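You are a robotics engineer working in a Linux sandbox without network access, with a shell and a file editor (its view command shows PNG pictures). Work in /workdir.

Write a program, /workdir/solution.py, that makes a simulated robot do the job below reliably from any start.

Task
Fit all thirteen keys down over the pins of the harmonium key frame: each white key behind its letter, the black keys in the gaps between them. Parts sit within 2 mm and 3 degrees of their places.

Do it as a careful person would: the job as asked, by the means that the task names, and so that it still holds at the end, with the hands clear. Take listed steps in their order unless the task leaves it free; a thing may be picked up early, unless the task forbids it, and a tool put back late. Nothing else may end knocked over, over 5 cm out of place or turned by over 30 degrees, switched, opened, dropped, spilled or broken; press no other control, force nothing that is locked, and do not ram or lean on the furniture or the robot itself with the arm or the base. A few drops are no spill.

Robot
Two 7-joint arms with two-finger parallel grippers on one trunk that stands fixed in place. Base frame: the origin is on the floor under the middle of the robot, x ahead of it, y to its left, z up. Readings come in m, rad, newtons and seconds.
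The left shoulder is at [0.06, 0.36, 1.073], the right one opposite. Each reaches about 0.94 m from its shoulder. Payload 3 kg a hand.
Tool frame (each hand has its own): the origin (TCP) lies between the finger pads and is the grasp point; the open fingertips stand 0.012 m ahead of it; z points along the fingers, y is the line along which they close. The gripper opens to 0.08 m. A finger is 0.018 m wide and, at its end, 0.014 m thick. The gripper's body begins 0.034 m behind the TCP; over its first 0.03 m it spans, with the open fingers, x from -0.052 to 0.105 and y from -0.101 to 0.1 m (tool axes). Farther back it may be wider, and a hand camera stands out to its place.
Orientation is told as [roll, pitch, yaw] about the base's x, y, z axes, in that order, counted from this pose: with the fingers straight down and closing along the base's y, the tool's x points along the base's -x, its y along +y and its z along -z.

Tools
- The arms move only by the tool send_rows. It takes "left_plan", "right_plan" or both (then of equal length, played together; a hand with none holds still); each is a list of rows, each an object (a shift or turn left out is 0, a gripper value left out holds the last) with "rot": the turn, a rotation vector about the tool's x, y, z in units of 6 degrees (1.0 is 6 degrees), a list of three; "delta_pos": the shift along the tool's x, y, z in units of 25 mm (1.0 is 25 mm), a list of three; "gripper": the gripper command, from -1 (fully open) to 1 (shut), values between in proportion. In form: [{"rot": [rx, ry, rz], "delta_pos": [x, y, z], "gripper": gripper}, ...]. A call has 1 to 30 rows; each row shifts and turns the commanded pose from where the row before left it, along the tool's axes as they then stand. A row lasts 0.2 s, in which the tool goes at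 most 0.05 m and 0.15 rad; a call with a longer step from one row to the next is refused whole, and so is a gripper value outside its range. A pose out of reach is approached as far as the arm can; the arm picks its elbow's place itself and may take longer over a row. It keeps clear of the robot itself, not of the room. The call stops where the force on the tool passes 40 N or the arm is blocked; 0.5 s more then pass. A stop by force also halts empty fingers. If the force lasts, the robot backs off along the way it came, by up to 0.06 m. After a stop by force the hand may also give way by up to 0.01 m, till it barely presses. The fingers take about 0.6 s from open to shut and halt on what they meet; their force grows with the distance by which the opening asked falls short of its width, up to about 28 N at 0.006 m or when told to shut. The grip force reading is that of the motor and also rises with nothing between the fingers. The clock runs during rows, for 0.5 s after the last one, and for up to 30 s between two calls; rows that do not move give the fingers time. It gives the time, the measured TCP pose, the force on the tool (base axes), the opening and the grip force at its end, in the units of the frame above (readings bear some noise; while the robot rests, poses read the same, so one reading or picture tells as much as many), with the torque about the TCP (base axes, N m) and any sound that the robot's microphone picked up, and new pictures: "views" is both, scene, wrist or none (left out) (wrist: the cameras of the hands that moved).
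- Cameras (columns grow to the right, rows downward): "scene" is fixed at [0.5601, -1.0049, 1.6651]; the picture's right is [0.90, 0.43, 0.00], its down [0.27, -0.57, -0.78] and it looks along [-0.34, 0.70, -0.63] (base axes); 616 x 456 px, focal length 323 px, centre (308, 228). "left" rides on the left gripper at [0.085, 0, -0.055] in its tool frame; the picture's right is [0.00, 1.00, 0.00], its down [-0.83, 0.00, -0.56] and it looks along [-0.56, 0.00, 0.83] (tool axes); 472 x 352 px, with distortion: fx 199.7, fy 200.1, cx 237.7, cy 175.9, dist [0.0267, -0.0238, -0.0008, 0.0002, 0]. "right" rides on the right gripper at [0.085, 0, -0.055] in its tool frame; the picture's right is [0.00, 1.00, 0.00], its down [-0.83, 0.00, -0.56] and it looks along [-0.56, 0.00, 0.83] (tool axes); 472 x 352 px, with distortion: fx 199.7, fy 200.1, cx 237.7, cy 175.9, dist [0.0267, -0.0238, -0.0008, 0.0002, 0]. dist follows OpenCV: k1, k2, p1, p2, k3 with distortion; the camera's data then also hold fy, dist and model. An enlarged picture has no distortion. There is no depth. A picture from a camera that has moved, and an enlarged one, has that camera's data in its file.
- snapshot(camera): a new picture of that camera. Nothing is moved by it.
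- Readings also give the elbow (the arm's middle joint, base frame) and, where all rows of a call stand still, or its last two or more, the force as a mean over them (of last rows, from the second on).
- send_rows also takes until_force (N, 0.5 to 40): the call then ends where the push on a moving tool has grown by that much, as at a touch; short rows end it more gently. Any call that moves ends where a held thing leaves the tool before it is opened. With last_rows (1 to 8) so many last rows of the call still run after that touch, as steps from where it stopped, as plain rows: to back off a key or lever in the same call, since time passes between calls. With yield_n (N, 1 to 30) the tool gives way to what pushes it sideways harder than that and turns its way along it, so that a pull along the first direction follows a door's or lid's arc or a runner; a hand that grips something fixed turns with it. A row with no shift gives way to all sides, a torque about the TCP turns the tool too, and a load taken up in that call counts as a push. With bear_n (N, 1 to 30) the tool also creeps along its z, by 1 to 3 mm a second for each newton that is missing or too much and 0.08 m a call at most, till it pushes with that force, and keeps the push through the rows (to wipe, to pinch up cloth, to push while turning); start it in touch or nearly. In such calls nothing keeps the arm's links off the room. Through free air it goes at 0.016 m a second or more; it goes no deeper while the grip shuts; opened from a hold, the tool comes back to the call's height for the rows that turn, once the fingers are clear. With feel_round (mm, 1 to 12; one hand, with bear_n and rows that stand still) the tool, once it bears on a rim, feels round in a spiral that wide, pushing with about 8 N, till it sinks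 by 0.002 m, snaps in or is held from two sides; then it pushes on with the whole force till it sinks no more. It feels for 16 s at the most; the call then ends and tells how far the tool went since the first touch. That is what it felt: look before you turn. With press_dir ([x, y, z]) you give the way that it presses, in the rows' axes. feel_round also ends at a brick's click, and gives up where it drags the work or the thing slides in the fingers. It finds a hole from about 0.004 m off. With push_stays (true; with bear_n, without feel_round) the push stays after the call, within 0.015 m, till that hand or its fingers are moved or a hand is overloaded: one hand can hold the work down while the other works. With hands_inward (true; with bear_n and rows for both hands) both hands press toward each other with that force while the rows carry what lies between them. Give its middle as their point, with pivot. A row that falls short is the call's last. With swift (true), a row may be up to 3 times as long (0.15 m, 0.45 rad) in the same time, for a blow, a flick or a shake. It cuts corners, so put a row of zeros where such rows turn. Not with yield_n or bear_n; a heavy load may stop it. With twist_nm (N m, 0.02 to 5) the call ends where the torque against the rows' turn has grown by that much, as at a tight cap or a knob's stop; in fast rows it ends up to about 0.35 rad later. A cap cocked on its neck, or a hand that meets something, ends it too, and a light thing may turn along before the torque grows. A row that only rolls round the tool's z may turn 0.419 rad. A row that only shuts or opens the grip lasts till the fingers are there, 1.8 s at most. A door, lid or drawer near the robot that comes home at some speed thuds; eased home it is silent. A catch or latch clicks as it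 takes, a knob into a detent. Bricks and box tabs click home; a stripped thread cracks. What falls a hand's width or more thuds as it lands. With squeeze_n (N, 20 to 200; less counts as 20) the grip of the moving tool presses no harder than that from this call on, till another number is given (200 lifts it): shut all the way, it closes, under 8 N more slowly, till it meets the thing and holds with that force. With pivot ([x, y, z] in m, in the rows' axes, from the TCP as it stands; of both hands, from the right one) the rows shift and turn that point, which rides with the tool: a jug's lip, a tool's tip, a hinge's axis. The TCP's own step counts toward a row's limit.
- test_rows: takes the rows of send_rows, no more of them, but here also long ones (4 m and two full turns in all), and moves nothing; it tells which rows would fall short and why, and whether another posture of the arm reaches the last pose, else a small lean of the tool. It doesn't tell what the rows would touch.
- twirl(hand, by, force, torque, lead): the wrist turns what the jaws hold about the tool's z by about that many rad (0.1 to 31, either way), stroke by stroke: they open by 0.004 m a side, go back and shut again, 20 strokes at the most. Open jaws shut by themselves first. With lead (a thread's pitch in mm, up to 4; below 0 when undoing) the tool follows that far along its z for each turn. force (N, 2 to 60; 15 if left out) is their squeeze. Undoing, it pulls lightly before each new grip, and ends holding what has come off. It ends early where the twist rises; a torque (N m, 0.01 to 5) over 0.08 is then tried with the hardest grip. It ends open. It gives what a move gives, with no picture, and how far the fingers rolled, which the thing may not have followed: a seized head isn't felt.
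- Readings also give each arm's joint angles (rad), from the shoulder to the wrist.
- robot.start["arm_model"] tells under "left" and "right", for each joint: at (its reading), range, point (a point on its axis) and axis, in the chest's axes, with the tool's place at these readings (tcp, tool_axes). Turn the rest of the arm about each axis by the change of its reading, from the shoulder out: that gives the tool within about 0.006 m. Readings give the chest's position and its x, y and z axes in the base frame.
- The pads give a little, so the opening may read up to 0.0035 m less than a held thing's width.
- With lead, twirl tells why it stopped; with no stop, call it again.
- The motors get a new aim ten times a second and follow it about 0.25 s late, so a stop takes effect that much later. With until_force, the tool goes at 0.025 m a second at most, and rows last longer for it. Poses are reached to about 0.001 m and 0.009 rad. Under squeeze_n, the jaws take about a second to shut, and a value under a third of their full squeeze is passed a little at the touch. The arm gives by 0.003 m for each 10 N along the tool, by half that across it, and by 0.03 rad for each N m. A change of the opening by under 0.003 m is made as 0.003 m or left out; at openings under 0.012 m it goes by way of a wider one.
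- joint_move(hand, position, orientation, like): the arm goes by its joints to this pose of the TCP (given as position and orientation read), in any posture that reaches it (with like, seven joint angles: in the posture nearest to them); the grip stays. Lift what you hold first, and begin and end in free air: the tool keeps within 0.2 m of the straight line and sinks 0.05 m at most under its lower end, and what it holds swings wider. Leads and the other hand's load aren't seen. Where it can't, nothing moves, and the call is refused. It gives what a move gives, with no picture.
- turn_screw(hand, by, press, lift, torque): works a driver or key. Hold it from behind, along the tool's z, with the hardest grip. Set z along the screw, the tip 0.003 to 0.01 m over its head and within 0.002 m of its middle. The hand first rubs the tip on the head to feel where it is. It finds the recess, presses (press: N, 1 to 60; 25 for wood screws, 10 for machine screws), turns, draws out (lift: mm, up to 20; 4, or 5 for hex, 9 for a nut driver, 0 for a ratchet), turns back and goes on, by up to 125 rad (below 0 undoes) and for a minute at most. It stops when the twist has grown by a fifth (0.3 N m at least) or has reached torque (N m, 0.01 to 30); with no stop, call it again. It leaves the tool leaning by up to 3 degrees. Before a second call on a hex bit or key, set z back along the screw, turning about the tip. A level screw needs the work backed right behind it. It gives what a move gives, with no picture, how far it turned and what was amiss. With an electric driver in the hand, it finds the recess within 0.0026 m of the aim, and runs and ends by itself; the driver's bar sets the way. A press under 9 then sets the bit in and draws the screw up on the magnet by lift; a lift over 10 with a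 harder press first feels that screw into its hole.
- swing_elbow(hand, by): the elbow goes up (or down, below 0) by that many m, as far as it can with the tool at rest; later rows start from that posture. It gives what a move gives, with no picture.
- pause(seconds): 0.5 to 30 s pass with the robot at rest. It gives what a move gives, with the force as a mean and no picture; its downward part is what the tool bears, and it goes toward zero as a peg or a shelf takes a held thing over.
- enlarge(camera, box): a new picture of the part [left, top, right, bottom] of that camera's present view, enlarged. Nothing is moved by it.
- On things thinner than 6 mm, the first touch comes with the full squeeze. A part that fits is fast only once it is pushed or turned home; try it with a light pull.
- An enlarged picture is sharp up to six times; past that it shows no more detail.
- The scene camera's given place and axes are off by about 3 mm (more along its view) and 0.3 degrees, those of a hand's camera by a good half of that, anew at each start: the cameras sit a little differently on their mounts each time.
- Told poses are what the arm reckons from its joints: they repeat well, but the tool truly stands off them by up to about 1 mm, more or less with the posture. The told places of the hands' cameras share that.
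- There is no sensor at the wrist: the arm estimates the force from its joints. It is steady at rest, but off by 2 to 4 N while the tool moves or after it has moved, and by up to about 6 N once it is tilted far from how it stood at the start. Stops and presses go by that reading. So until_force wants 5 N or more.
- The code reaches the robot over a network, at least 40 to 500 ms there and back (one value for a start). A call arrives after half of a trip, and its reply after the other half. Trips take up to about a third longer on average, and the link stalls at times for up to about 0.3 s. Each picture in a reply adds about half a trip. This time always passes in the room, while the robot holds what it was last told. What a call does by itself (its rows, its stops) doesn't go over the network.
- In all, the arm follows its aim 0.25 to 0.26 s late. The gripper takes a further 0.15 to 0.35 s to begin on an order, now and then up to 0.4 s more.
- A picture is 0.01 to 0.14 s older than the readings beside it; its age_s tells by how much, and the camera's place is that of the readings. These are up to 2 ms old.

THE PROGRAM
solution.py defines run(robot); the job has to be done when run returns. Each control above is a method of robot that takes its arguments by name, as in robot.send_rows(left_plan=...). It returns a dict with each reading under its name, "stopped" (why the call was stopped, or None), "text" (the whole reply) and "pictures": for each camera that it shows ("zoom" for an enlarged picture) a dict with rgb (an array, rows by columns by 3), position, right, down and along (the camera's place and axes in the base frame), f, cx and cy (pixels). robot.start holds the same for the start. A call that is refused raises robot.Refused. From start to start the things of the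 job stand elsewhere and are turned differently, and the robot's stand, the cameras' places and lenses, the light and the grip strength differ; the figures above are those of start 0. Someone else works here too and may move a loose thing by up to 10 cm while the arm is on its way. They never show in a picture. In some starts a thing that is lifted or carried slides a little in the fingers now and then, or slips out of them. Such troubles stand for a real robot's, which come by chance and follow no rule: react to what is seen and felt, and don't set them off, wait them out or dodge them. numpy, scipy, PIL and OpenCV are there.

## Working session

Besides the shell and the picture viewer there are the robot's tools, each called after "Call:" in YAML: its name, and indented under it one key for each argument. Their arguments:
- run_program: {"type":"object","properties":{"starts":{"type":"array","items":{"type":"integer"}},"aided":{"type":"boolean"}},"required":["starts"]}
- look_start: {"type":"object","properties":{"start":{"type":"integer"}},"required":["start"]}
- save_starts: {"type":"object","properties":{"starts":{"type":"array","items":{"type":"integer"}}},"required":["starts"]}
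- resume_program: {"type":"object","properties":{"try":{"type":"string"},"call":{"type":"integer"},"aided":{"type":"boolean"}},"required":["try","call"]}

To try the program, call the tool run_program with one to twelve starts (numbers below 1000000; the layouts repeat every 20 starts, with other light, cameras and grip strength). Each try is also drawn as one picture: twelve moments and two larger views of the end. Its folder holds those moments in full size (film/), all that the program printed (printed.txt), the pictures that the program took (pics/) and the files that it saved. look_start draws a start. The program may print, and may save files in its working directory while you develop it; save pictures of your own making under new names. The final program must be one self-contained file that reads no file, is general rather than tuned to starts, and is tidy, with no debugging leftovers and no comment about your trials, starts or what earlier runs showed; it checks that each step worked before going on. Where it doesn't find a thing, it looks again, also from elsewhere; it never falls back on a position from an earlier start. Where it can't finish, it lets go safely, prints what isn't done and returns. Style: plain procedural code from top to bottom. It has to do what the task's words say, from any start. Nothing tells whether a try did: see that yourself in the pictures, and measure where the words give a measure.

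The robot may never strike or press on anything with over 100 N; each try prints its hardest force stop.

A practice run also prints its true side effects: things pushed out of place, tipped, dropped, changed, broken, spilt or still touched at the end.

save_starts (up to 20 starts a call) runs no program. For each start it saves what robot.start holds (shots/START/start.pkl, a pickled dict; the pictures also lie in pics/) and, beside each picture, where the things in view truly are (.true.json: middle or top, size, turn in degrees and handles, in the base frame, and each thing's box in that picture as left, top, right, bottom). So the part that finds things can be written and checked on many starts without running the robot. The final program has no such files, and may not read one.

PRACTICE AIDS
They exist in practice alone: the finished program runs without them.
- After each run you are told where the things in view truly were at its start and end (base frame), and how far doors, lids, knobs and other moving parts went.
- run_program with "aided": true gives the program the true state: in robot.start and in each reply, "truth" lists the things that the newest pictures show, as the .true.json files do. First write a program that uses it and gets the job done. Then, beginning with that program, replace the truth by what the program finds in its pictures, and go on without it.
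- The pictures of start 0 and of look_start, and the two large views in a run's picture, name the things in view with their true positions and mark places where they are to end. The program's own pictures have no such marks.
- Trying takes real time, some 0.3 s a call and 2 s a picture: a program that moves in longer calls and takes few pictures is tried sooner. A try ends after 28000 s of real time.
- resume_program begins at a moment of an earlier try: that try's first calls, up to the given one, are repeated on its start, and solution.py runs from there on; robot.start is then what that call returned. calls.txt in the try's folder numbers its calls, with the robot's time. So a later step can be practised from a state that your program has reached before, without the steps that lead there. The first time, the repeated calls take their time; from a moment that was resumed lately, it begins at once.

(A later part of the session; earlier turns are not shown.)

```bash
cd /workdir && ls && wc -l *.py && cat proto.py
```

```text
ba0.py
base.py
cal.py
cal2.py
fitlib.py
kin.py
mont.py
pics
proto.py
runs
shots
showdbg.py
solution.py
start0
stats.py
v
vis.py
   43 ba0.py
   46 base.py
   54 cal.py
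   92 cal2.py
   43 fitlib.py
   29 kin.py
   13 mont.py
  180 proto.py
   13 showdbg.py
  193 solution.py
   10 stats.py
   31 vis.py
  747 total
import pickle
import numpy as np, cv2
from scipy.spatial.transform import Rotation
np.set_printoptions(precision=2,suppress=True,linewidth=200)
MM=0.001
inv=np.linalg.inv
def frame_of(position=(0,0,0),rotvec=(0,0,0)):
    T=np.eye(4); T[:3,:3]=Rotation.from_rotvec(rotvec).as_matrix(); T[:3,3]=position; return T
def apply(T,P): return P@T[:3,:3].T+T[:3,3]
def twist(T): return np.r_[T[:3,3],Rotation.from_matrix(T[:3,:3]).as_rotvec()]
def view_of(p):
    T=np.eye(4); A=np.stack([p['right'],p['down'],p['along']],1); U,_,V=np.linalg.svd(A); T[:3,:3]=U@V; T[:3,3]=p['position']
    return dict(pose=T,rgb=p['rgb'].astype(np.float32),f=np.array([p['f'],p.get('fy',p['f'])]),c=np.array([p['cx'],p['cy']]),dist=p.get('dist'))
def pixels(view,Q):
    z=np.maximum(Q[...,2],1e-3); x,y=Q[...,0]/z,Q[...,1]/z
    if view['dist'] is not None:
        k1,k2,p1,p2,k3=view['dist']; r2=np.minimum(x*x+y*y,2.6); g=1+r2*(k1+r2*(k2+r2*k3))
        x,y=x*g+2*p1*x*y+p2*(r2+2*x*x),y*g+p1*(r2+2*y*y)+2*p2*x*y
    return np.stack([x,y],-1)*view['f']+view['c']-view.get('off',0)
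def project(view,P): return pixels(view,apply(inv(view['pose']),P))
def sample(img,uv):
    uv=uv.astype(np.float32); m=uv.reshape(uv.shape[0],-1,2)
    out=cv2.remap(img,m[...,0],m[...,1],cv2.INTER_LINEAR,borderMode=cv2.BORDER_REPLICATE)
    return out.reshape(uv.shape[:-1]+img.shape[2:])
def line(p,q,sign,n=None,step=3.0,margin=1.0):
    p,q=np.array(p,float),np.array(q,float); L=np.linalg.norm(q-p)
    n=n or max(2,int(L/step)); t=np.linspace(margin/L,1-margin/L,n)[:,None]
    return np.hstack([(p+t*(q-p))*MM,np.tile((q-p)/L,(n,1)),np.full((n,1),sign)])
def circle(c,r,sign,n):
    a=np.arange(n)*2*np.pi/n; z=0*a
    return np.stack([(c[0]+r*np.cos(a))*MM,(c[1]+r*np.sin(a))*MM,z+c[2]*MM,-np.sin(a),np.cos(a),z,z+sign],1)
def find_edges(view,P,T,sign,reach):
    uv=project(view,P); t=project(view,P+T*1e-4)-uv; t/=np.linalg.norm(t,axis=1)[:,None]+1e-12
    n=np.stack([-t[:,1],t[:,0]],1)
    s=np.arange(-reach-2.5,reach+2.6,0.5)
    pr=sample(view['rgb'],uv[:,None,None]+s[None,:,None,None]*n[:,None,None]+np.array([-1.,0,1])[None,None,:,None]*t[:,None,None]).mean(2)
    k=np.arange(-4,5)*0.5; k=k*np.exp(-k*k/2/0.8**2); k/=(k*np.arange(-4,5)*0.5).sum()
    g=sum(k[i]*pr[:,i:len(s)-8+i] for i in range(9)); s=s[4:-4]
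    m=np.linalg.norm(g,axis=2)*((-g.sum(2)*sign[:,None]>=0))
    peak=(m[:,1:-1]>=m[:,:-2])&(m[:,1:-1]>m[:,2:])
    sc=m[:,1:-1]*peak*np.exp(-0.5*(s[1:-1]/reach)**2)
    i=sc.argmax(1)+1; r=np.arange(len(i)); a,b,c=m[r,i-1],m[r,i],m[r,i+1]
    off=s[i]+0.25*(a-c)/np.minimum(a-2*b+c,-1e-6)
    h,w=view['rgb'].shape[:2]
    inside=(uv[:,0]>3)&(uv[:,0]<w-4)&(uv[:,1]>3)&(uv[:,1]<h-4)
    return uv,n,off,np.where(sc.max(1)>0,b,0),inside
TAILS=dict(c=(-1.75,11.25),d=(-7.25,7.25),e=(-11.25,1.75),f=(-0.75,11.25),g=(-4.5,8.25),a=(-8.25,4.5),b=(-11.25,0.75),C=(-11.25,11.25))
SLOT={k:82.25-23.5*i for i,k in enumerate(TAILS)}
SLOT.update({'c#':73.25,'d#':44.25,'f#':3.75,'g#':-23.5,'a#':-50.75})
FELT=27.0
CAP=np.array([[x,s*w,z] for s in (-1,1) for x,w,z in [(50,6.1,0),(135,6.1,0),(50,6.1,19),(135,6.1,19),(54,5.5,31.5),(135,5.5,31.5)]])
def boxes(k):
    if k in TAILS:
        a,b=TAILS[k]; return np.array([[[0,-11.25,0],[48,11.25,20]],[[48,a,0],[172,b,20]],[[172,a,0],[190,b,18.8]]])*MM
    return np.array([[[54,-5.5,0],[135,5.5,31.5]],[[50,-6,0],[190,6,19]]])*MM
def blocked(P,eye,bx):
    d=eye-P; d=np.where(np.abs(d)<1e-9,1e-9,d); t=(bx[None]-P[:,None,None])/d[:,None,None]
    a=t.min(2).max(2); b=t.max(2).min(2)
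    return ((b>np.maximum(a,0)+0.004)&(a<1)).any(1)
def key_edges(k,eye):
    if k in TAILS:
        t0,t1=TAILS[k]; h=11.25; z=20
        o=[(0,h),(0,-h),(48,-h),(48,t0),(171,t0),(171,t1),(48,t1),(48,h),(0,h)]
        E=[line((*p,z),(*q,z),1,step=2.5) for p,q in zip(o,o[1:]) if np.hypot(p[0]-q[0],p[1]-q[1])>2 and not p[0]==q[0]==171]
        E+=[line((135,t0,z),(135,t1,z),1),line((190,t0,18.8),(190,t1,18.8),1),circle((176,(t0+t1)/2,18.8),2,-1,10),circle((22,0,20.1),8.5,-1,28)]
    else:
        d=CAP*MM-eye; ax=d.mean(0); u=np.cross(ax,[1,0,0]); v=np.cross(ax,u); u/=np.linalg.norm(u); v/=np.linalg.norm(v)
        h=cv2.convexHull((np.stack([d@u,d@v],1)/(d@ax)[:,None]).astype(np.float32),returnPoints=False).ravel()
        E=[line(CAP[a],CAP[b],0,step=2.5) for a,b in zip(h,np.roll(h,-1))]
        E+=[line((136,-6.2,19),(190,-6.2,19),1),line((190,6.2,19),(136,6.2,19),1),line((190,-6.2,19),(190,6.2,19),1),circle((176,0,19),2,-1,12)]
    E=np.vstack(E); return E[~blocked(E[:,:3],eye,boxes(k))]
def dot_edges(eye): return np.vstack([circle((-11,SLOT[k],30.75),8.5,1,24) for k in TAILS])
def hand_boxes(width):
    w=width/2/MM+0.5
    B=[[[-9,w,-8],[9,w+14,12]],[[-12,w+4,-20],[12,w+30,-5]],[[-13,w+15,-34],[13,w+55,-17]]]
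    B+=[[[a[0],-b[1],a[2]],[b[0],-a[1],b[2]]] for a,b in B]
    return np.array(B+[[[-60,-110,-60],[16,110,-34]]])*MM
def fit(views,edges,pose,spread,reaches,screens=(),pivot=(0,0,0),tag=None):
    piv=frame_of(pivot); base=pose@piv; x=np.zeros(6)
    at=lambda x:base@frame_of(x[:3],x[3:])@inv(piv)
    for reach in reaches:
        T=at(x); obs=[]; total=0
        for v in views:
            eye=v['pose'][:3,3]; E=edges(apply(inv(T),eye)); P=apply(T,E[:,:3])
            uv,n,off,g,ok=find_edges(v,P,E[:,3:6]@T[:3,:3].T,E[:,6],reach)
            for S,bx in screens: ok&=~blocked(apply(inv(S),P),apply(inv(S),eye),bx)
            total+=ok.sum(); miss=ok&(g<=4); ok&=g>4
            obs.append((v,E[ok,:3],(uv+n*off[:,None])[ok],n[ok],uv[miss]))
        res=lambda x:np.concatenate([((project(v,apply(at(x),P))-u)*n).sum(1) for v,P,u,n,_ in obs])
        r=res(x)
        if len(r)<10: return pose,0.0
        J=np.stack([(res(x+d)-r)/1e-5 for d in np.eye(6)*1e-5],1); dx=np.zeros(6)
        for scale in (reach,reach/2,reach/4,reach/4):
            wt=1/(1+((r+J@dx)/max(scale,0.4))**2)**2
            dx=-np.linalg.solve(J.T@(J*wt[:,None])+np.diag(1/np.square(spread)),J.T@(wt*r)+x/np.square(spread))
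        x=x+dx
    r=res(x)
    if tag: DBG.append((tag,[(v['rgb'].astype(np.uint8),project(v,apply(at(x),P)),u,n,m) for v,P,u,n,m in obs]))
    return at(x),float((np.abs(r)<1).sum()/total)
DBG=[]
FLIP=frame_of(rotvec=[0,np.pi,0])
W={'aim':{}}
def tool(hand):
    r=W['r']; T=np.eye(4); T[:3,:3]=Rotation.from_euler('xyz',r[hand+'_orientation']).as_matrix()@FLIP[:3,:3]; T[:3,3]=r[hand+'_position']; return T
def move(hand,goals,step=0.04,opening=None,still=0,views='none',**kw):
    T=W['aim'][hand]; rows=[]
    for G in goals:
        d=twist(inv(T)@G); n=max(1,int(np.ceil(max(np.linalg.norm(d[:3])/step,np.linalg.norm(d[3:])/0.14)))); A=T
        for i in range(1,n+1):
            B=A@frame_of(d[:3]*i/n,d[3:]*i/n); e=twist(inv(T)@B); T=B
            rows.append({'delta_pos':(e[:3]/0.025).tolist(),'rot':(np.degrees(e[3:])/6).tolist()})
    rows+=[{} for _ in range(still)]
    if opening is not None: rows[0]['gripper']=1-opening/0.04
    for i in range(0,len(rows),30):
        r=W['robot'].send_rows(**{hand+'_plan':rows[i:i+30]},views=views if i+30>=len(rows) else 'none',**kw); W['r']=r
        if r['stopped']: break
    e=twist(inv(T)@tool(hand))
    if r['stopped']: print('   STOP',r['stopped'],e*1000,r[hand+'_ft_force'])
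    W['aim'][hand]=tool(hand) if r['stopped'] or np.abs(e[:3]).max()>0.003 else T@frame_of(e[:3]*0.3,e[3:]*0.3)
    return r
def up(T,h): return frame_of([0,0,h])@T
def zoom(hand,box): return view_of(W['robot'].enlarge(camera=hand,box=box)['pictures']['zoom'])
NM=dict(c='low c',d='d',e='e',f='f',g='g',a='a',b='b',C='high c')
def run(robot):
    W['robot']=robot; W['r']=robot.start
    for h in ('left','right'): W['aim'][h]=tool(h)
    mount={h:inv(tool(h))@view_of(robot.start['pictures'][h])['pose'] for h in ('left','right')}
    tr=robot.start['truth']
    tp=lambda t,dx:frame_of([*t['centre'][:2],0.8],[0,0,np.radians(t['yaw']+90)])@frame_of([-dx,0,0])
    F=tp([t for t in tr if 'frame' in t['name']][0],0.0865)
    K={k:tp([t for t in tr if t['name']=='white %s key'%NM[k]][0],0.0945) for k in TAILS}
    bl=sorted([t for t in tr if t['name']=='black key'],key=lambda t:-t['centre'][1])
    for k,t in zip(['c#','d#','f#','g#','a#'],bl): K[k]=tp(t,0.120)
    park={'left':frame_of([0.5,0.45,1.05])@FLIP,'right':frame_of([0.5,-0.45,1.05])@FLIP}
    last=None
    move('left',[park['left']]); move('right',[park['right']])
    try:
      for k in 'c d e f g a b C c# d# f# g# a#'.split():
        hand='left' if K[k][1,3]>F[1,3] else 'right'
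        if last and last!=hand: move(last,[park[last]])
        last=hand
        white=k in TAILS; top=20 if white else 31.5; wid=(TAILS[k][1]-TAILS[k][0] if white else 11.5)*MM
        G=frame_of(np.array([62 if white else 78,np.mean(TAILS[k]) if white else 0,top-7+12])*MM)@FLIP
        edges=lambda eye:key_edges(k,eye)
        r=move(hand,[up(K[k]@G,0.09),up(K[k]@frame_of([0.02,0,0])@G,0.06)],opening=wid+0.008,still=2,views='wrist')
        v=view_of(r['pictures'][hand])
        T,q=fit([v],edges,K[k],[.01,.01,.003,.003,.003,.05],(6,4,3,2,2),[(tool(hand),hand_boxes(r[hand+'_width']))],pivot=(.09,0,.02),tag=k+' table')
        print(k,hand,'table',twist(inv(K[k])@T)*1000,q)
        T[2,3]=0.8; T=frame_of(T[:3,3],[0,0,twist(T)[5]])
        move(hand,[up(T@G,0.022)])
        r=move(hand,[T@G],step=0.005,until_force=6)
        r=move(hand,[W['aim'][hand]],opening=0.0,still=4,squeeze_n=200)
        print('  width',r[hand+'_width'],r[hand+'_grip_force'])
        seat=lambda F:F@frame_of([0,SLOT[k]*MM,FELT*MM])
        H=inv(mount[hand])@inv(G)
        r=move(hand,[up(T@G,0.075),up(seat(F)@G,0.048),up(seat(F)@G,0.033)],still=2,views='wrist')
        for it,h in enumerate((0.029,0.017,0.008,None)):
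            v=view_of(r['pictures'][hand]); cam=v['pose']; scr=[(tool(hand),hand_boxes(r[hand+'_width']))]
            T,q=fit([v],edges,cam@H,[.005,.003,.003,.03,.05,.02],(8,6,4,3,2,2) if it==0 else (3,2,2),scr,pivot=(.06,0,.02),tag=k+' hand%d'%it)
            dH=twist(inv(H)@inv(cam)@T)*1000; H=inv(cam)@T
            F2,q2=fit([v],dot_edges,F,[.005,.005,.004,.004,.002,.02],(6,4,3,2,2),scr+[(T,boxes(k))],pivot=(-.011,0,.031),tag=k+' dots%d'%it)
            F2=F2@frame_of([-.011,0,.031]); F2=frame_of(F2[:3,3],[0,0,twist(F2)[5]])@frame_of([.011,0,-.031])
            dF=twist(inv(F)@F2)*1000; F=F2
            E=inv(seat(F))@T; hv=np.mean(TAILS[k])*MM if white else 0
            fr=np.array([.026 if white else .068,0,0]); rr=np.array([.176,hv,0])
            print('  it',it,'dH',dH,round(q,2),'dF',dF,round(q2,2),'front',(apply(E,fr)-fr)*1000,'rear',(apply(E,rr)-rr)*1000,'roll',round(twist(E)[3]*1000,1),'F',r[hand+'_ft_force'])
            if h is None: break
            goal=up(seat(F),h)@inv(H)@inv(mount[hand])
            r=move(hand,[goal],step=0.003,still=1,views='wrist',**({'until_force':6} if it else {}))
        r=move(hand,[W['aim'][hand]],opening=wid+0.006,still=4)
        r=move(hand,[up(W['aim'][hand],0.03)],still=2,views='wrist')
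        v=view_of(r['pictures'][hand])
        T,q=fit([v],edges,seat(F),[.002,.002,.005,.02,.05,.01],(4,3,2,2),[(tool(hand),hand_boxes(r[hand+'_width']))],pivot=(.06,0,.02),tag=k+' seated')
        E=inv(seat(F))@T
        print('  seated front',(apply(E,fr)-fr)*1000,'rear',(apply(E,rr)-rr)*1000,'roll',round(twist(E)[3]*1000,1),round(q,2))
        move(hand,[up(W['aim'][hand],0.03)])
      move(hand,[frame_of([F[0,3]+0.07,F[1,3],0.96])@FLIP],opening=0.08,still=2,views='wrist')
      zoom(hand,[100,10,372,230])
    finally:
        pickle.dump(DBG,open('dbg.pkl','wb'))
```

```bash
cd /workdir && cat solution.py | tail -60; cat mont.py showdbg.py vis.py stats.py kin.py
```

```text
def zoom(hand,box): return view_of(W['robot'].enlarge(camera=hand,box=box)['pictures']['zoom'])
NM=dict(c='low c',d='d',e='e',f='f',g='g',a='a',b='b',C='high c')
def run(robot):
    W['robot']=robot; W['r']=robot.start
    for h in ('left','right'): W['aim'][h]=tool(h)
    mount={h:inv(tool(h))@view_of(robot.start['pictures'][h])['pose'] for h in ('left','right')}
    tr=robot.start['truth']; watch(robot.start)
    tp=lambda t,dx:frame_of([*t['centre'][:2],0.8],[0,0,np.radians(t['yaw']+90)])@frame_of([-dx,0,0])
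    F=tp([t for t in tr if 'frame' in t['name']][0],0.0865)
    K={k:tp([t for t in tr if t['name']=='white %s key'%NM[k]][0],0.0945) for k in TAILS}
    bl=sorted([t for t in tr if t['name']=='black key'],key=lambda t:-t['centre'][1])
    for k,t in zip(['c#','d#','f#','g#','a#'],bl): K[k]=tp(t,0.120)
    park={'left':frame_of([0.5,0.45,1.05])@FLIP,'right':frame_of([0.5,-0.45,1.05])@FLIP}
    last=None
    move('left',[park['left']]); move('right',[park['right']])
    try:
      for k in 'c d e f g a b C c# d# f# g# a#'.split():
        hand='left' if K[k][1,3]>F[1,3] else 'right'
        if last and last!=hand: move(last,[park[last]])
        last=hand
        white=k in TAILS; top=20 if white else 31.5; wid=(TAILS[k][1]-TAILS[k][0] if white else 11.5)*MM
        G=frame_of(np.array([62 if white else 78,np.mean(TAILS[k]) if white else 0,top-7+12])*MM)@FLIP
        edges=lambda eye:key_edges(k,eye)
        r=move(hand,[up(K[k]@G,0.09),up(K[k]@frame_of([0.02,0,0])@G,0.06)],opening=wid+0.008,still=2,views='wrist')
        v=view_of(r['pictures'][hand])
        T,q=fit([v],edges,K[k],[.01,.01,.003,.003,.003,.05],(6,4,3,2,2),[(tool(hand),hand_boxes(r[hand+'_width']))],pivot=(.09,0,.02),tag=k+' table')
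        print(k,hand,'table',twist(inv(K[k])@T)*1000,q)
        T[2,3]=0.8; T=frame_of(T[:3,3],[0,0,twist(T)[5]])
        move(hand,[up(T@G,0.022)])
        r=move(hand,[T@G],step=0.005,until_force=6)
        r=move(hand,[W['aim'][hand]],opening=0.0,still=4,squeeze_n=200)
        print('  width',r[hand+'_width'],r[hand+'_grip_force'])
        seat=lambda F:F@frame_of([0,SLOT[k]*MM,FELT*MM])
        H=inv(mount[hand])@inv(G)
        r=move(hand,[up(T@G,0.075),up(seat(F)@G,0.048),up(seat(F)@G,0.033)],still=2,views='wrist')
        for it,h in enumerate((0.029,0.008,None)):
            v=view_of(r['pictures'][hand]); cam=v['pose']; scr=[(tool(hand),hand_boxes(r[hand+'_width']))]
            T,q=fit([v],edges,cam@H,[.005,.003,.003,.03,.05,.02],(8,6,4,3,2,2) if it==0 else (3,2,2),scr,pivot=(.06,0,.02),tag=k+' hand%d'%it)
            dH=twist(inv(H)@inv(cam)@T)*1000; H=inv(cam)@T
            F2,q2=fit([v],dot_edges,F,[.005,.005,.004,.004,.002,.02],(6,4,3,2,2),scr+[(T,boxes(k))],pivot=(-.011,0,.031),tag=k+' dots%d'%it)
            F2=F2@frame_of([-.011,0,.031]); F2=frame_of(F2[:3,3],[0,0,twist(F2)[5]])@frame_of([.011,0,-.031])
            dF=twist(inv(F)@F2)*1000; F=F2
            E=inv(seat(F))@T; hv=np.mean(TAILS[k])*MM if white else 0
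            fr=np.array([.026 if white else .068,0,0]); rr=np.array([.176,hv,0])
            print('  it',it,'dH',dH,round(q,2),'dF',dF,round(q2,2),'front',(apply(E,fr)-fr)*1000,'rear',(apply(E,rr)-rr)*1000,'roll',round(twist(E)[3]*1000,1),'F',r[hand+'_ft_force'])
            if h is None: break
            goal=up(seat(F),h)@inv(H)@inv(mount[hand])
            r=move(hand,[goal],step=0.003,still=1,views='wrist',**({'until_force':6} if it else {}))
        print('  width end',r[hand+'_width'])
        r=move(hand,[W['aim'][hand]],opening=wid+0.006,still=4)
        r=move(hand,[up(W['aim'][hand],0.03)],still=2,views='wrist')
        v=view_of(r['pictures'][hand])
        T,q=fit([v],edges,seat(F),[.002,.002,.005,.02,.05,.01],(4,3,2,2),[(tool(hand),hand_boxes(r[hand+'_width']))],pivot=(.06,0,.02),tag=k+' seated')
        E=inv(seat(F))@T
        print('  seated front',(apply(E,fr)-fr)*1000,'rear',(apply(E,rr)-rr)*1000,'roll',round(twist(E)[3]*1000,1),round(q,2))
        move(hand,[up(W['aim'][hand],0.03)])
      move(hand,[frame_of([F[0,3]+0.07,F[1,3],0.96])@FLIP],opening=0.08,still=2,views='wrist')
      zoom(hand,[100,10,372,230])
    finally:
        pass
import sys,cv2,numpy as np
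def mont(files,cols,scale=1.0,out='m.png',labels=None):
    ims=[cv2.imread(f) if isinstance(f,str) else f for f in files]
    ims=[cv2.resize(i,None,fx=scale,fy=scale,interpolation=cv2.INTER_CUBIC if scale>1 else cv2.INTER_AREA) for i in ims]
    h=max(i.shape[0] for i in ims);w=max(i.shape[1] for i in ims)
    rows=(len(ims)+cols-1)//cols
    M=np.zeros((rows*h,cols*w,3),np.uint8)
    for k,i in enumerate(ims):
        M[k//cols*h:k//cols*h+i.shape[0],k%cols*w:k%cols*w+i.shape[1]]=i
        if labels: cv2.putText(M,str(labels[k]),(k%cols*w+3,k//cols*h+14),0,0.45,(0,255,0),1)
    cv2.imwrite(out,M)
if __name__=='__main__':
    mont(sys.argv[4:],int(sys.argv[2]),float(sys.argv[3]),sys.argv[1])
import sys,pickle,re,cv2,numpy as np
from mont import mont
D=pickle.load(open(sys.argv[1]+'/dbg.pkl','rb')); pat=sys.argv[2]; sc=float(sys.argv[3]) if len(sys.argv)>3 else 1.3
ims=[];lab=[]
for tag,vs in D:
    if re.search(pat,tag):
        for rgb,p,u,n,m in vs:
            im=cv2.resize(rgb[...,::-1].copy(),None,fx=sc,fy=sc,interpolation=cv2.INTER_CUBIC)
            r=((p-u)*n).sum(1)
            for a,e in zip(p,r): cv2.circle(im,tuple(np.round(((a+.5)*sc-.5)*16).astype(int)),12,(0,200,0) if abs(e)<1 else (0,0,255),-1,cv2.LINE_AA,4)
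            for a in m: cv2.circle(im,tuple(np.round(((a+.5)*sc-.5)*16).astype(int)),12,(255,0,255),-1,cv2.LINE_AA,4)
            ims.append(im);lab.append(tag)
print(len(ims)); mont(ims[:int(sys.argv[5]) if len(sys.argv)>5 else 9],int(sys.argv[4]) if len(sys.argv)>4 else 3,1,'v/a.png',lab)
import numpy as np,cv2,pickle
from base import project
def load(f): return pickle.load(open(f,'rb'))
def stitch(ps,z=4):
    c0=ps[1]; f=c0['f']
    x0=min(-p['cx']*f/p['f'] for p in ps[1:]); y0=min(-p['cy']*f/p['f'] for p in ps[1:])
    x1=max((472-p['cx'])*f/p['f'] for p in ps[1:]); y1=max((351-p['cy'])*f/p['f'] for p in ps[1:])
    W,H=int(x1-x0),int(y1-y0)
    out=np.zeros((H,W,3),np.uint8)
    for p in ps[1:]:
        s=f/p['f']; M=np.array([[s,0,-x0-p['cx']*s],[0,s,-y0-p['cy']*s]])
        w=cv2.warpAffine(p['rgb'],M,(W,H),flags=cv2.INTER_CUBIC,borderMode=cv2.BORDER_REPLICATE); m=cv2.warpAffine(np.ones(p['rgb'].shape[:2],np.uint8),M,(W,H),flags=cv2.INTER_NEAREST)>0
        out[m]=w[m]
    return dict(position=c0['position'],right=c0['right'],down=c0['down'],along=c0['along'],f=f,cx=-x0,cy=-y0,rgb=out)
def save(n,rgb): cv2.imwrite(n,rgb[...,::-1])
def ortho(c,z,x0,x1,y0,y1,res):
    xs=np.arange(x0,x1,res); ys=np.arange(y0,y1,res)
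    X,Y=np.meshgrid(xs,ys,indexing='ij')
    u=project(c,np.stack([X.ravel(),Y.ravel(),np.full(X.size,z)],1)).reshape(*X.shape,2).astype(np.float32)
    return cv2.remap(c['rgb'],u[...,0],u[...,1],cv2.INTER_LINEAR)
def ray(c,u):
    d=c['along']+c['right']*(u[0]-c['cx'])/c['f']+c['down']*(u[1]-c['cy'])/c['f']
    return d/np.linalg.norm(d)
def tri(obs):
    A=np.zeros((3,3));b=np.zeros(3)
    for c,u in obs:
        d=ray(c,u);M=np.eye(3)-np.outer(d,d);A+=M;b+=M@c['position']
    P=np.linalg.solve(A,b)
    return P,[float(np.linalg.norm(np.cross(P-c['position'],ray(c,u)))) for c,u in obs]
def onz(c,u,z):
    d=ray(c,u); return c['position']+d*(z-c['position'][2])/d[2]
import json,pickle,numpy as np
for s in range(20):
    T={}
    for c in ['scene','left','right']:
        for t in json.load(open(f'shots/{s}/pics/000_{c}.true.json'))['things']:
            T[(t['name'],tuple(t['centre']))]=t
    d=pickle.load(open(f'shots/{s}/start.pkl','rb'))
    print('==',s,d['left_position'],d['right_position'],d['left_orientation'],d['right_orientation'],d['chest position'],d['pictures']['scene']['position'], d['pictures']['left']['f'],d['pictures']['left']['rgb'].shape,d['pictures']['right']['f'], d['pictures']['left'].get('model'))
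    for t in sorted(T.values(),key=lambda t:t['centre'][1]):
        print('   ',t['name'],t['centre'],t.get('yaw'),t.get('size') if 'key' not in t['name'] or 'frame' in t['name'] else '')
import numpy as np,pickle
from scipy.spatial.transform import Rotation as Rot
from scipy.optimize import least_squares
from base import tool_axes
d=pickle.load(open('shots/0/start.pkl','rb')); M=d['arm_model']; chest=np.array(d['chest position'])
def fk(h,q):
    m=M[h]; R=np.eye(3); t=np.zeros(3)
    for a,p,q0,qi in zip(np.array(m['axis']),np.array(m['point']),m['at'],q):
        r=Rot.from_rotvec(a/np.linalg.norm(a)*(qi-q0)).as_matrix(); t=t+R@(p-r@p); R=R@r
    return chest+t+R@m['tcp'],R@np.array(m['tool_axes']).T
def ik(h,p,R,q0=None):
    m=M[h]; lo,hi=np.array(m['range']).T
    q0=np.array(m['at']) if q0 is None else q0
    f=lambda q:np.concatenate([(lambda a:np.r_[(a[0]-p)*1000,Rot.from_matrix(a[1]@R.T).as_rotvec()*300])(fk(h,q)),(q-q0)*0.05])
    r=least_squares(f,q0,bounds=(lo,hi)); return r.x,np.linalg.norm(r.fun[:6])
if __name__=='__main__':
  np.set_printoptions(precision=2,suppress=True)
  for pitch in (0,-0.15,0.3):
    for z in (0.825,0.86,0.92,1.0):
      out=[]
      for y in (0.36,0.1,-0.1,-0.25):
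        lo,hi=0.4,1.1
        for i in range(8):
            mid=(lo+hi)/2
            q,e=ik('left',np.array([mid,y,z]),tool_axes([0,pitch,0]))
            if e<0.5: lo=mid;qq=q
            else: hi=mid
        out.append((y,round(lo,3),round(float(np.hypot(lo-.06,y-.36)),3)))
      print(pitch,z,out,qq)
```

```bash
cd /workdir && python3 stats.py | cut -c1-230 | head -120; ls runs; cat runs/008_start20/log.txt | tail -40
```

```text
== 0 [0.4075, 0.05, 1.0801] [0.4431, -0.2667, 1.0687] [0.0, 0.0, 0.0] [0.0, 0.0, -0.002] [-0.0, 0.0001, 1.073] [ 0.5601 -1.0049  1.6651] 199.7 (352, 472, 3) 199.7 radial
    white d key [0.591, -0.456, 0.81] -90.0 
    black key [0.587, -0.394, 0.816] -102.0 
    long gas lighter [0.775, -0.384, 0.812] -90.0 [0.253, 0.03, 0.024]
    lighter trigger [0.775, -0.352, 0.83] None None
    white b key [0.627, -0.341, 0.81] -90.0 
    white low c key [0.626, -0.298, 0.81] -90.0 
    black key [0.649, -0.251, 0.816] -91.0 
    white a key [0.602, -0.204, 0.81] -94.0 
    harmonium key frame [0.598, -0.044, 0.826] -92.0 [0.218, 0.214, 0.053]
    white g key [0.612, 0.106, 0.81] -90.0 
    black key [0.713, 0.146, 0.816] -92.0 
    white high c key [0.666, 0.185, 0.81] -92.0 
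    black key [0.639, 0.245, 0.816] -75.0 
    white e key [0.637, 0.308, 0.81] -89.0 
    black key [0.645, 0.343, 0.816] -90.0 
    white f key [0.697, 0.408, 0.81] -77.0 
== 1 [0.6476, 0.1599, 1.0878] [0.5429, -0.3598, 1.1335] [0.0, 0.0, 0.0] [0.0, 0.0, 0.0] [0.0, 0.0001, 1.0728] [-1.6687  2.1905  2.2679] 199.7 (352, 472, 3) 199.7 radial
    white d key [0.597, -0.424, 0.81] -93.0 
    black key [0.646, -0.37, 0.816] -89.0 
    white b key [0.646, -0.301, 0.81] -95.0 
    white low c key [0.614, -0.243, 0.81] -94.0 
    black key [0.649, -0.201, 0.816] -91.0 
    white a key [0.628, -0.155, 0.81] -92.0 
    harmonium key frame [0.603, 0.006, 0.826] -86.0 [0.218, 0.214, 0.053]
    music box lid [0.867, 0.045, 0.882] None None
    walnut music box [0.87, 0.045, 0.837] -90.0 [0.17, 0.11, 0.075]
    white g key [0.681, 0.153, 0.81] -92.0 
    black key [0.65, 0.199, 0.816] -90.0 
    white high c key [0.614, 0.243, 0.81] -91.0 
    black key [0.644, 0.302, 0.816] -89.0 
    white e key [0.675, 0.353, 0.81] -94.0 
    black key [0.62, 0.404, 0.816] -91.0 
    white f key [0.703, 0.444, 0.81] -92.0 
== 2 [0.4852, -0.0153, 1.1093] [0.4503, -0.3802, 1.1275] [0.0, -0.002, 0.0] [0.0, 0.0, 0.0] [-0.0, 0.0001, 1.0729] [ 0.8541 -0.5231  2.1447] 199.7 (352, 472, 3) 199.7 radial
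    white d key [0.705, -0.554, 0.81] -87.0 
    black key [0.759, -0.493, 0.816] -91.0 
    white b key [0.73, -0.452, 0.81] -87.0 
    white low c key [0.693, -0.4, 0.81] -86.0 
    black key [0.711, -0.343, 0.816] -87.0 
    white a key [0.704, -0.293, 0.81] -90.0 
    harmonium key frame [0.721, -0.149, 0.826] -90.0 [0.218, 0.214, 0.053]
    white g key [0.775, 0.009, 0.81] -86.0 
    black key [0.75, 0.049, 0.816] -90.0 
    white high c key [0.719, 0.087, 0.81] -91.0 
    black key [0.77, 0.145, 0.816] -70.0 
    white e key [0.736, 0.205, 0.81] -91.0 
    black key [0.818, 0.245, 0.816] -88.0 
    white f key [0.697, 0.309, 0.81] 84.0 
== 3 [0.4911, 0.2018, 1.128] [0.5313, -0.2102, 1.0567] [0.0, 0.0, -0.002] [0.002, -0.002, -0.005] [0.0, 0.0001, 1.0729] [-0.4857  2.5013  2.2195] 199.7 (352, 472, 3) 199.7 radial
    white d key [0.667, -0.345, 0.81] -95.0 
    black key [0.698, -0.301, 0.816] -90.0 
    long gas lighter [0.825, -0.284, 0.812] -90.0 [0.253, 0.03, 0.024]
    white b key [0.656, -0.254, 0.81] -91.0 
    lighter trigger [0.825, -0.252, 0.83] None None
    white low c key [0.663, -0.188, 0.81] -89.0 
    black key [0.677, -0.138, 0.816] -90.0 
    white a key [0.667, -0.104, 0.81] -90.0 
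    harmonium key frame [0.686, 0.054, 0.826] -87.0 [0.218, 0.214, 0.053]
    white g key [0.643, 0.209, 0.81] -93.0 
    black key [0.701, 0.249, 0.816] -90.0 
    white high c key [0.719, 0.29, 0.81] -87.0 
    black key [0.75, 0.337, 0.816] -89.0 
    white e key [0.757, 0.392, 0.81] -97.0 
    black key [0.635, 0.448, 0.816] -93.0 
    white f key [0.664, 0.499, 0.81] -99.0 
== 4 [0.6242, 0.1408, 1.0701] [0.5837, -0.3247, 1.1396] [0.0, 0.0, 0.0] [0.0, 0.0, -0.002] [-0.0, -0.0, 1.0729] [1.3593 0.3226 1.5946] 199.7 (352, 472, 3) 199.7 radial
    white d key [0.654, -0.398, 0.81] -98.0 
    black key [0.698, -0.351, 0.816] -90.0 
    white b key [0.657, -0.31, 0.81] -85.0 
    lighter trigger [0.825, -0.302, 0.83] None None
    white low c key [0.697, -0.248, 0.81] -85.0 
    black key [0.669, -0.203, 0.816] -87.0 
    white a key [0.692, -0.148, 0.81] -93.0 
    harmonium key frame [0.655, 0.007, 0.826] -88.0 [0.218, 0.214, 0.053]
    music box lid [0.917, 0.045, 0.882] None None
    white g key [0.707, 0.153, 0.81] -90.0 
    black key [0.78, 0.199, 0.816] -84.0 
    white high c key [0.695, 0.244, 0.81] -91.0 
    black key [0.675, 0.282, 0.816] -92.0 
    white e key [0.675, 0.345, 0.81] -81.0 
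    black key [0.695, 0.393, 0.816] -90.0 
    white f key [0.78, 0.469, 0.81] -117.0 
== 5 [0.4093, 0.036, 1.1035] [0.3884, -0.3684, 1.0726] [0.0, 0.0, 0.0] [0.0, 0.0, 0.0] [-0.0, -0.0, 1.0729] [0.9509 2.0459 1.3952] 199.7 (352, 472, 3) 199.7 radial
    white d key [0.724, -0.513, 0.81] -88.0 
    black key [0.756, -0.455, 0.816] -74.0 
    white b key [0.719, -0.398, 0.81] -90.0 
    white low c key [0.735, -0.357, 0.81] -91.0 
    black key [0.74, -0.294, 0.816] -91.0 
    white a key [0.716, -0.252, 0.81] -93.0 
    harmonium key frame [0.708, -0.09, 0.826] -92.0 [0.218, 0.214, 0.053]
    white g key [0.726, 0.051, 0.81] -90.0 
    black key [0.803, 0.099, 0.816] -87.0 
    white high c key [0.704, 0.138, 0.81] -90.0 
    black key [0.769, 0.192, 0.816] -91.0 
    white e key [0.688, 0.251, 0.81] -93.0 
    black key [0.745, 0.294, 0.816] -90.0 
    white f key [0.748, 0.367, 0.81] -107.0 
== 6 [0.4059, 0.0625, 1.0902] [0.5055, -0.3137, 1.0673] [0.0, 0.0, 0.0] [0.0, 0.0, -0.002] [0.0, -0.0001, 1.0729] [0.9242 1.2892 2.1785] 199.7 (352, 472, 3) 199.7 radial
    white d key [0.619, -0.463, 0.81] -89.0 
    black key [0.672, -0.418, 0.816] -96.0 
    long gas lighter [0.775, -0.384, 0.812] -90.0 [0.253, 0.03, 0.024]
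    white b key [0.639, -0.356, 0.81] -86.0 
    lighter trigger [0.775, -0.352, 0.83] None None
    white low c key [0.608, -0.29, 0.81] -87.0 
    black key [0.646, -0.246, 0.816] -86.0 
    white a key [0.638, -0.196, 0.81] -91.0 
    harmonium key frame [0.637, -0.052, 0.826] -90.0 [0.218, 0.214, 0.053]
    white g key [0.648, 0.099, 0.81] -85.0 
    black key [0.667, 0.153, 0.816] -90.0 
    white high c key [0.632, 0.195, 0.81] -88.0 
    black key [0.634, 0.235, 0.816] -88.0 
    white e key [0.657, 0.282, 0.81] -91.0 
    black key [0.675, 0.331, 0.816] -80.0 
    white f key [0.647, 0.391, 0.81] -96.0 
== 7 [0.5698, 0.131, 1.0573] [0.4744, -0.3461, 1.1315] [0.0, 0.0, 0.0] [0.0, 0.0, 0.0] [-0.0, 0.0001, 1.0729] [-0.4753 -1.4999  1.567 ] 199.7 (352, 472, 3) 199.7 radial
    white d key [0.626, -0.412, 0.81] 106.0 
    black key [0.648, -0.351, 0.816] -90.0 
    white b key [0.62, -0.31, 0.81] -89.0 
    white low c key [0.614, -0.237, 0.81] -92.0 
002_start1
003_start0
004_start0
005_start0
006_start0
007_start0
008_start1
008_start13
008_start15
008_start17
008_start20
008_start26
008_start33
008_start6
  it 2 dH [ 0.02  0.01 -0.02 -1.44 -0.28 -0.75] 0.98 dF [-0.09 -0.06 -0.02  0.    0.    0.84] 0.99 front [0.46 0.08 7.7 ] rear [ 0.46 -0.08  7.81] roll 1.0 F [-0.5, 3.0, -0.5]
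  width end 0.022
  seated front [ 0.76 -0.41 -1.02] rear [ 0.76 -0.65 -0.31] roll -0.8 1.0
c# left table [ 3.01  0.18 -0.69  0.06  0.02 -3.05] 1.0
  width 0.0106 26.2
  it 0 dH [-0.39  0.55 -1.98 -0.39 -4.32 -1.22] 0.95 dF [ 0.02 -0.3  -0.06  0.    0.   -0.29] 0.99 front [-0.62  0.48 32.12] rear [-0.62  0.54 33.05] roll -1.2 F [0.1, -0.1, -1.4]
  it 1 dH [ 0.14  0.12 -0.27  3.14 -1.27 -0.26] 0.97 dF [ 0.09  0.6  -0.19  0.    0.    0.05] 1.0 front [-0.67  0.11 29.18] rear [-0.67  0.21 29.3 ] roll 3.8 F [0.3, 1.1, -2.8]
  it 2 dH [-1.36  0.37  0.82 10.49  1.61 -1.1 ] 0.86 dF [-0.22 -0.23  0.12  0.    0.   -0.28] 0.99 front [-1.91  0.47  9.08] rear [-1.91  0.41  9.05] roll 14.0 F [1.2, 0.8, 0.4]
  width end 0.0106
  seated front [-5.61  0.02 13.63] rear [-5.98 -0.37  4.77] roll 1.8 0.76
d# left table [ 2.8   0.75 -0.71  0.04  0.04  0.43] 1.0
  width 0.0106 25.5
  it 0 dH [-0.02  0.37 -1.83 -1.54 -9.36  0.79] 0.91 dF [ 0.08 -0.15  0.03  0.    0.   -0.17] 1.0 front [-0.8   0.7  31.64] rear [-0.81  1.19 32.67] roll 0.5 F [1.8, 1.7, -0.4]
  it 1 dH [-0.05  0.15 -0.02  3.95 -0.39 -0.37] 0.95 dF [0.01 0.05 0.05 0.   0.   0.05] 1.0 front [ 0.05 -0.28 29.13] rear [ 0.04 -0.78 29.39] roll -0.3 F [0.7, 0.8, 0.9]
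  it 2 dH [-1.82 -0.25  0.98 -6.16  1.21  1.78] 0.85 dF [ 0.07 -0.1  -0.06  0.    0.    0.41] 1.0 front [-2.02 -0.31  8.39] rear [-2.02 -0.6   8.52] roll -6.8 F [0.5, 1.5, 1.2]
  width end 0.0106
  seated front [-3.67  0.13 12.03] rear [-4.06 -0.25  2.92] roll 1.4 0.84
f# left table [ 3.38  0.17 -0.44 -0.02 -0.12 -1.3 ] 0.9473684210526315
  width 0.0106 25.7
  it 0 dH [ 0.53  0.64 -1.75  1.35 -5.04 -1.62] 0.94 dF [ 0.01  0.22 -0.03  0.    0.    0.11] 0.99 front [ 0.82 -0.02 32.12] rear [ 0.82  0.17 32.45] roll 2.7 F [-0.5, 0.5, -1.5]
  it 1 dH [ 0.06  0.02 -0.24  0.01 -1.27 -0.16] 0.94 dF [ 0.05 -0.05 -0.04  0.    0.    0.04] 0.99 front [ 0.73  0.01 29.4 ] rear [ 0.73  0.15 29.88] roll 2.6 F [0.6, -0.1, 1.2]
  it 2 dH [ -1.28  -0.58   0.74 -17.55   1.46   0.87] 0.88 dF [-0.17  0.   -0.01  0.    0.   -0.4 ] 0.97 front [-1.01 -0.92  9.36] rear [-1.01 -0.65  8.82] roll -19.5 F [-0.3, 0.8, -1.0]
  width end 0.0106
  seated front [-0.44  0.38  4.07] rear [-0.47 -0.13  1.57] roll -11.0 0.81
g# right table [ 1.98  1.21 -0.47 -0.15 -0.07  5.58] 1.0
  width 0.0106 26.4
  it 0 dH [  0.2    1.29  -1.76 -26.25  -6.21   1.09] 0.91 dF [-0.94  1.28  0.6   0.    0.    0.02] 1.0 front [ 1.42  0.03 31.25] rear [ 1.42  0.18 31.74] roll -25.5 F [-0.2, 1.8, 0.0]
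  it 1 dH [ 0.21 -0.14 -0.53 -7.33 -2.63 -0.13] 0.89 dF [-0.14  0.2  -0.3   0.    0.    0.18] 0.99 front [ 0.83  0.03 29.31] rear [ 0.83  0.15 29.86] roll -5.9 F [-0.2, 2.1, 0.0]
  it 2 dH [ -0.09  -0.35   0.57 -11.01   3.06  -1.32] 0.69 dF [0.13 0.21 0.23 0.   0.   0.28] 1.0 front [ 0.26 -0.18  8.73] rear [ 0.26 -0.18  8.31] roll -10.3 F [0.4, 0.2, 0.5]
  width end 0.0106
  seated front [-2.08 -1.53  1.61] rear [-2.08 -2.08  1.34] roll -44.3 0.72
a# right table [ 2.51  1.77 -0.83 -0.12 -0.01  3.3 ] 0.9931506849315068
  width 0.0106 26.3
  it 0 dH [ -4.23   0.49   6.69 -28.62  35.97   3.55] 0.75 dF [ 0.13 -0.34 -0.12  0.    0.   -0.15] 1.0 front [-4.29  1.39 38.83] rear [-4.35  1.59 35.26] roll -26.7 F [-0.9, 0.5, 1.2]
  it 1 dH [-1.02 -0.23  2.22 -2.69 10.83  0.88] 0.78 dF [ 0.   -0.26  0.21  0.    0.    0.18] 1.0 front [-0.6   0.3  31.19] rear [-0.61  0.8  29.8 ] roll -6.4 F [-1.0, 1.4, -0.2]
   STOP stopped in row 4 (right hand): the force on the tool changed by as much as was asked; the commanded pose now lies on the row's line, as far along as the tool got [ -0.42   0.98 -18.88   0.23  -0.13  -4.35] [-0.4, 1.4, 0.5]
  it 2 dH [ 0.16  0.29 -0.51  9.42 -7.66 -0.73] 0.73 dF [-0.14  0.27 -0.09  0.    0.   -0.17] 0.99 front [-0.09  0.55 27.19] rear [-0.1   0.97 27.94] roll 9.1 F [-0.4, 1.4, 0.5]
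  width end 0.0106
      TRUTH 282.1 black key [0.634, -0.107, 0.858] -89.0 61
  seated front [-0.33 -1.04  2.23] rear [-0.36 -1.58  0.06] roll -8.5 0.34Exception ignored on flushing sys.stdout:
BrokenPipeError: [Errno 32] Broken pipe
```

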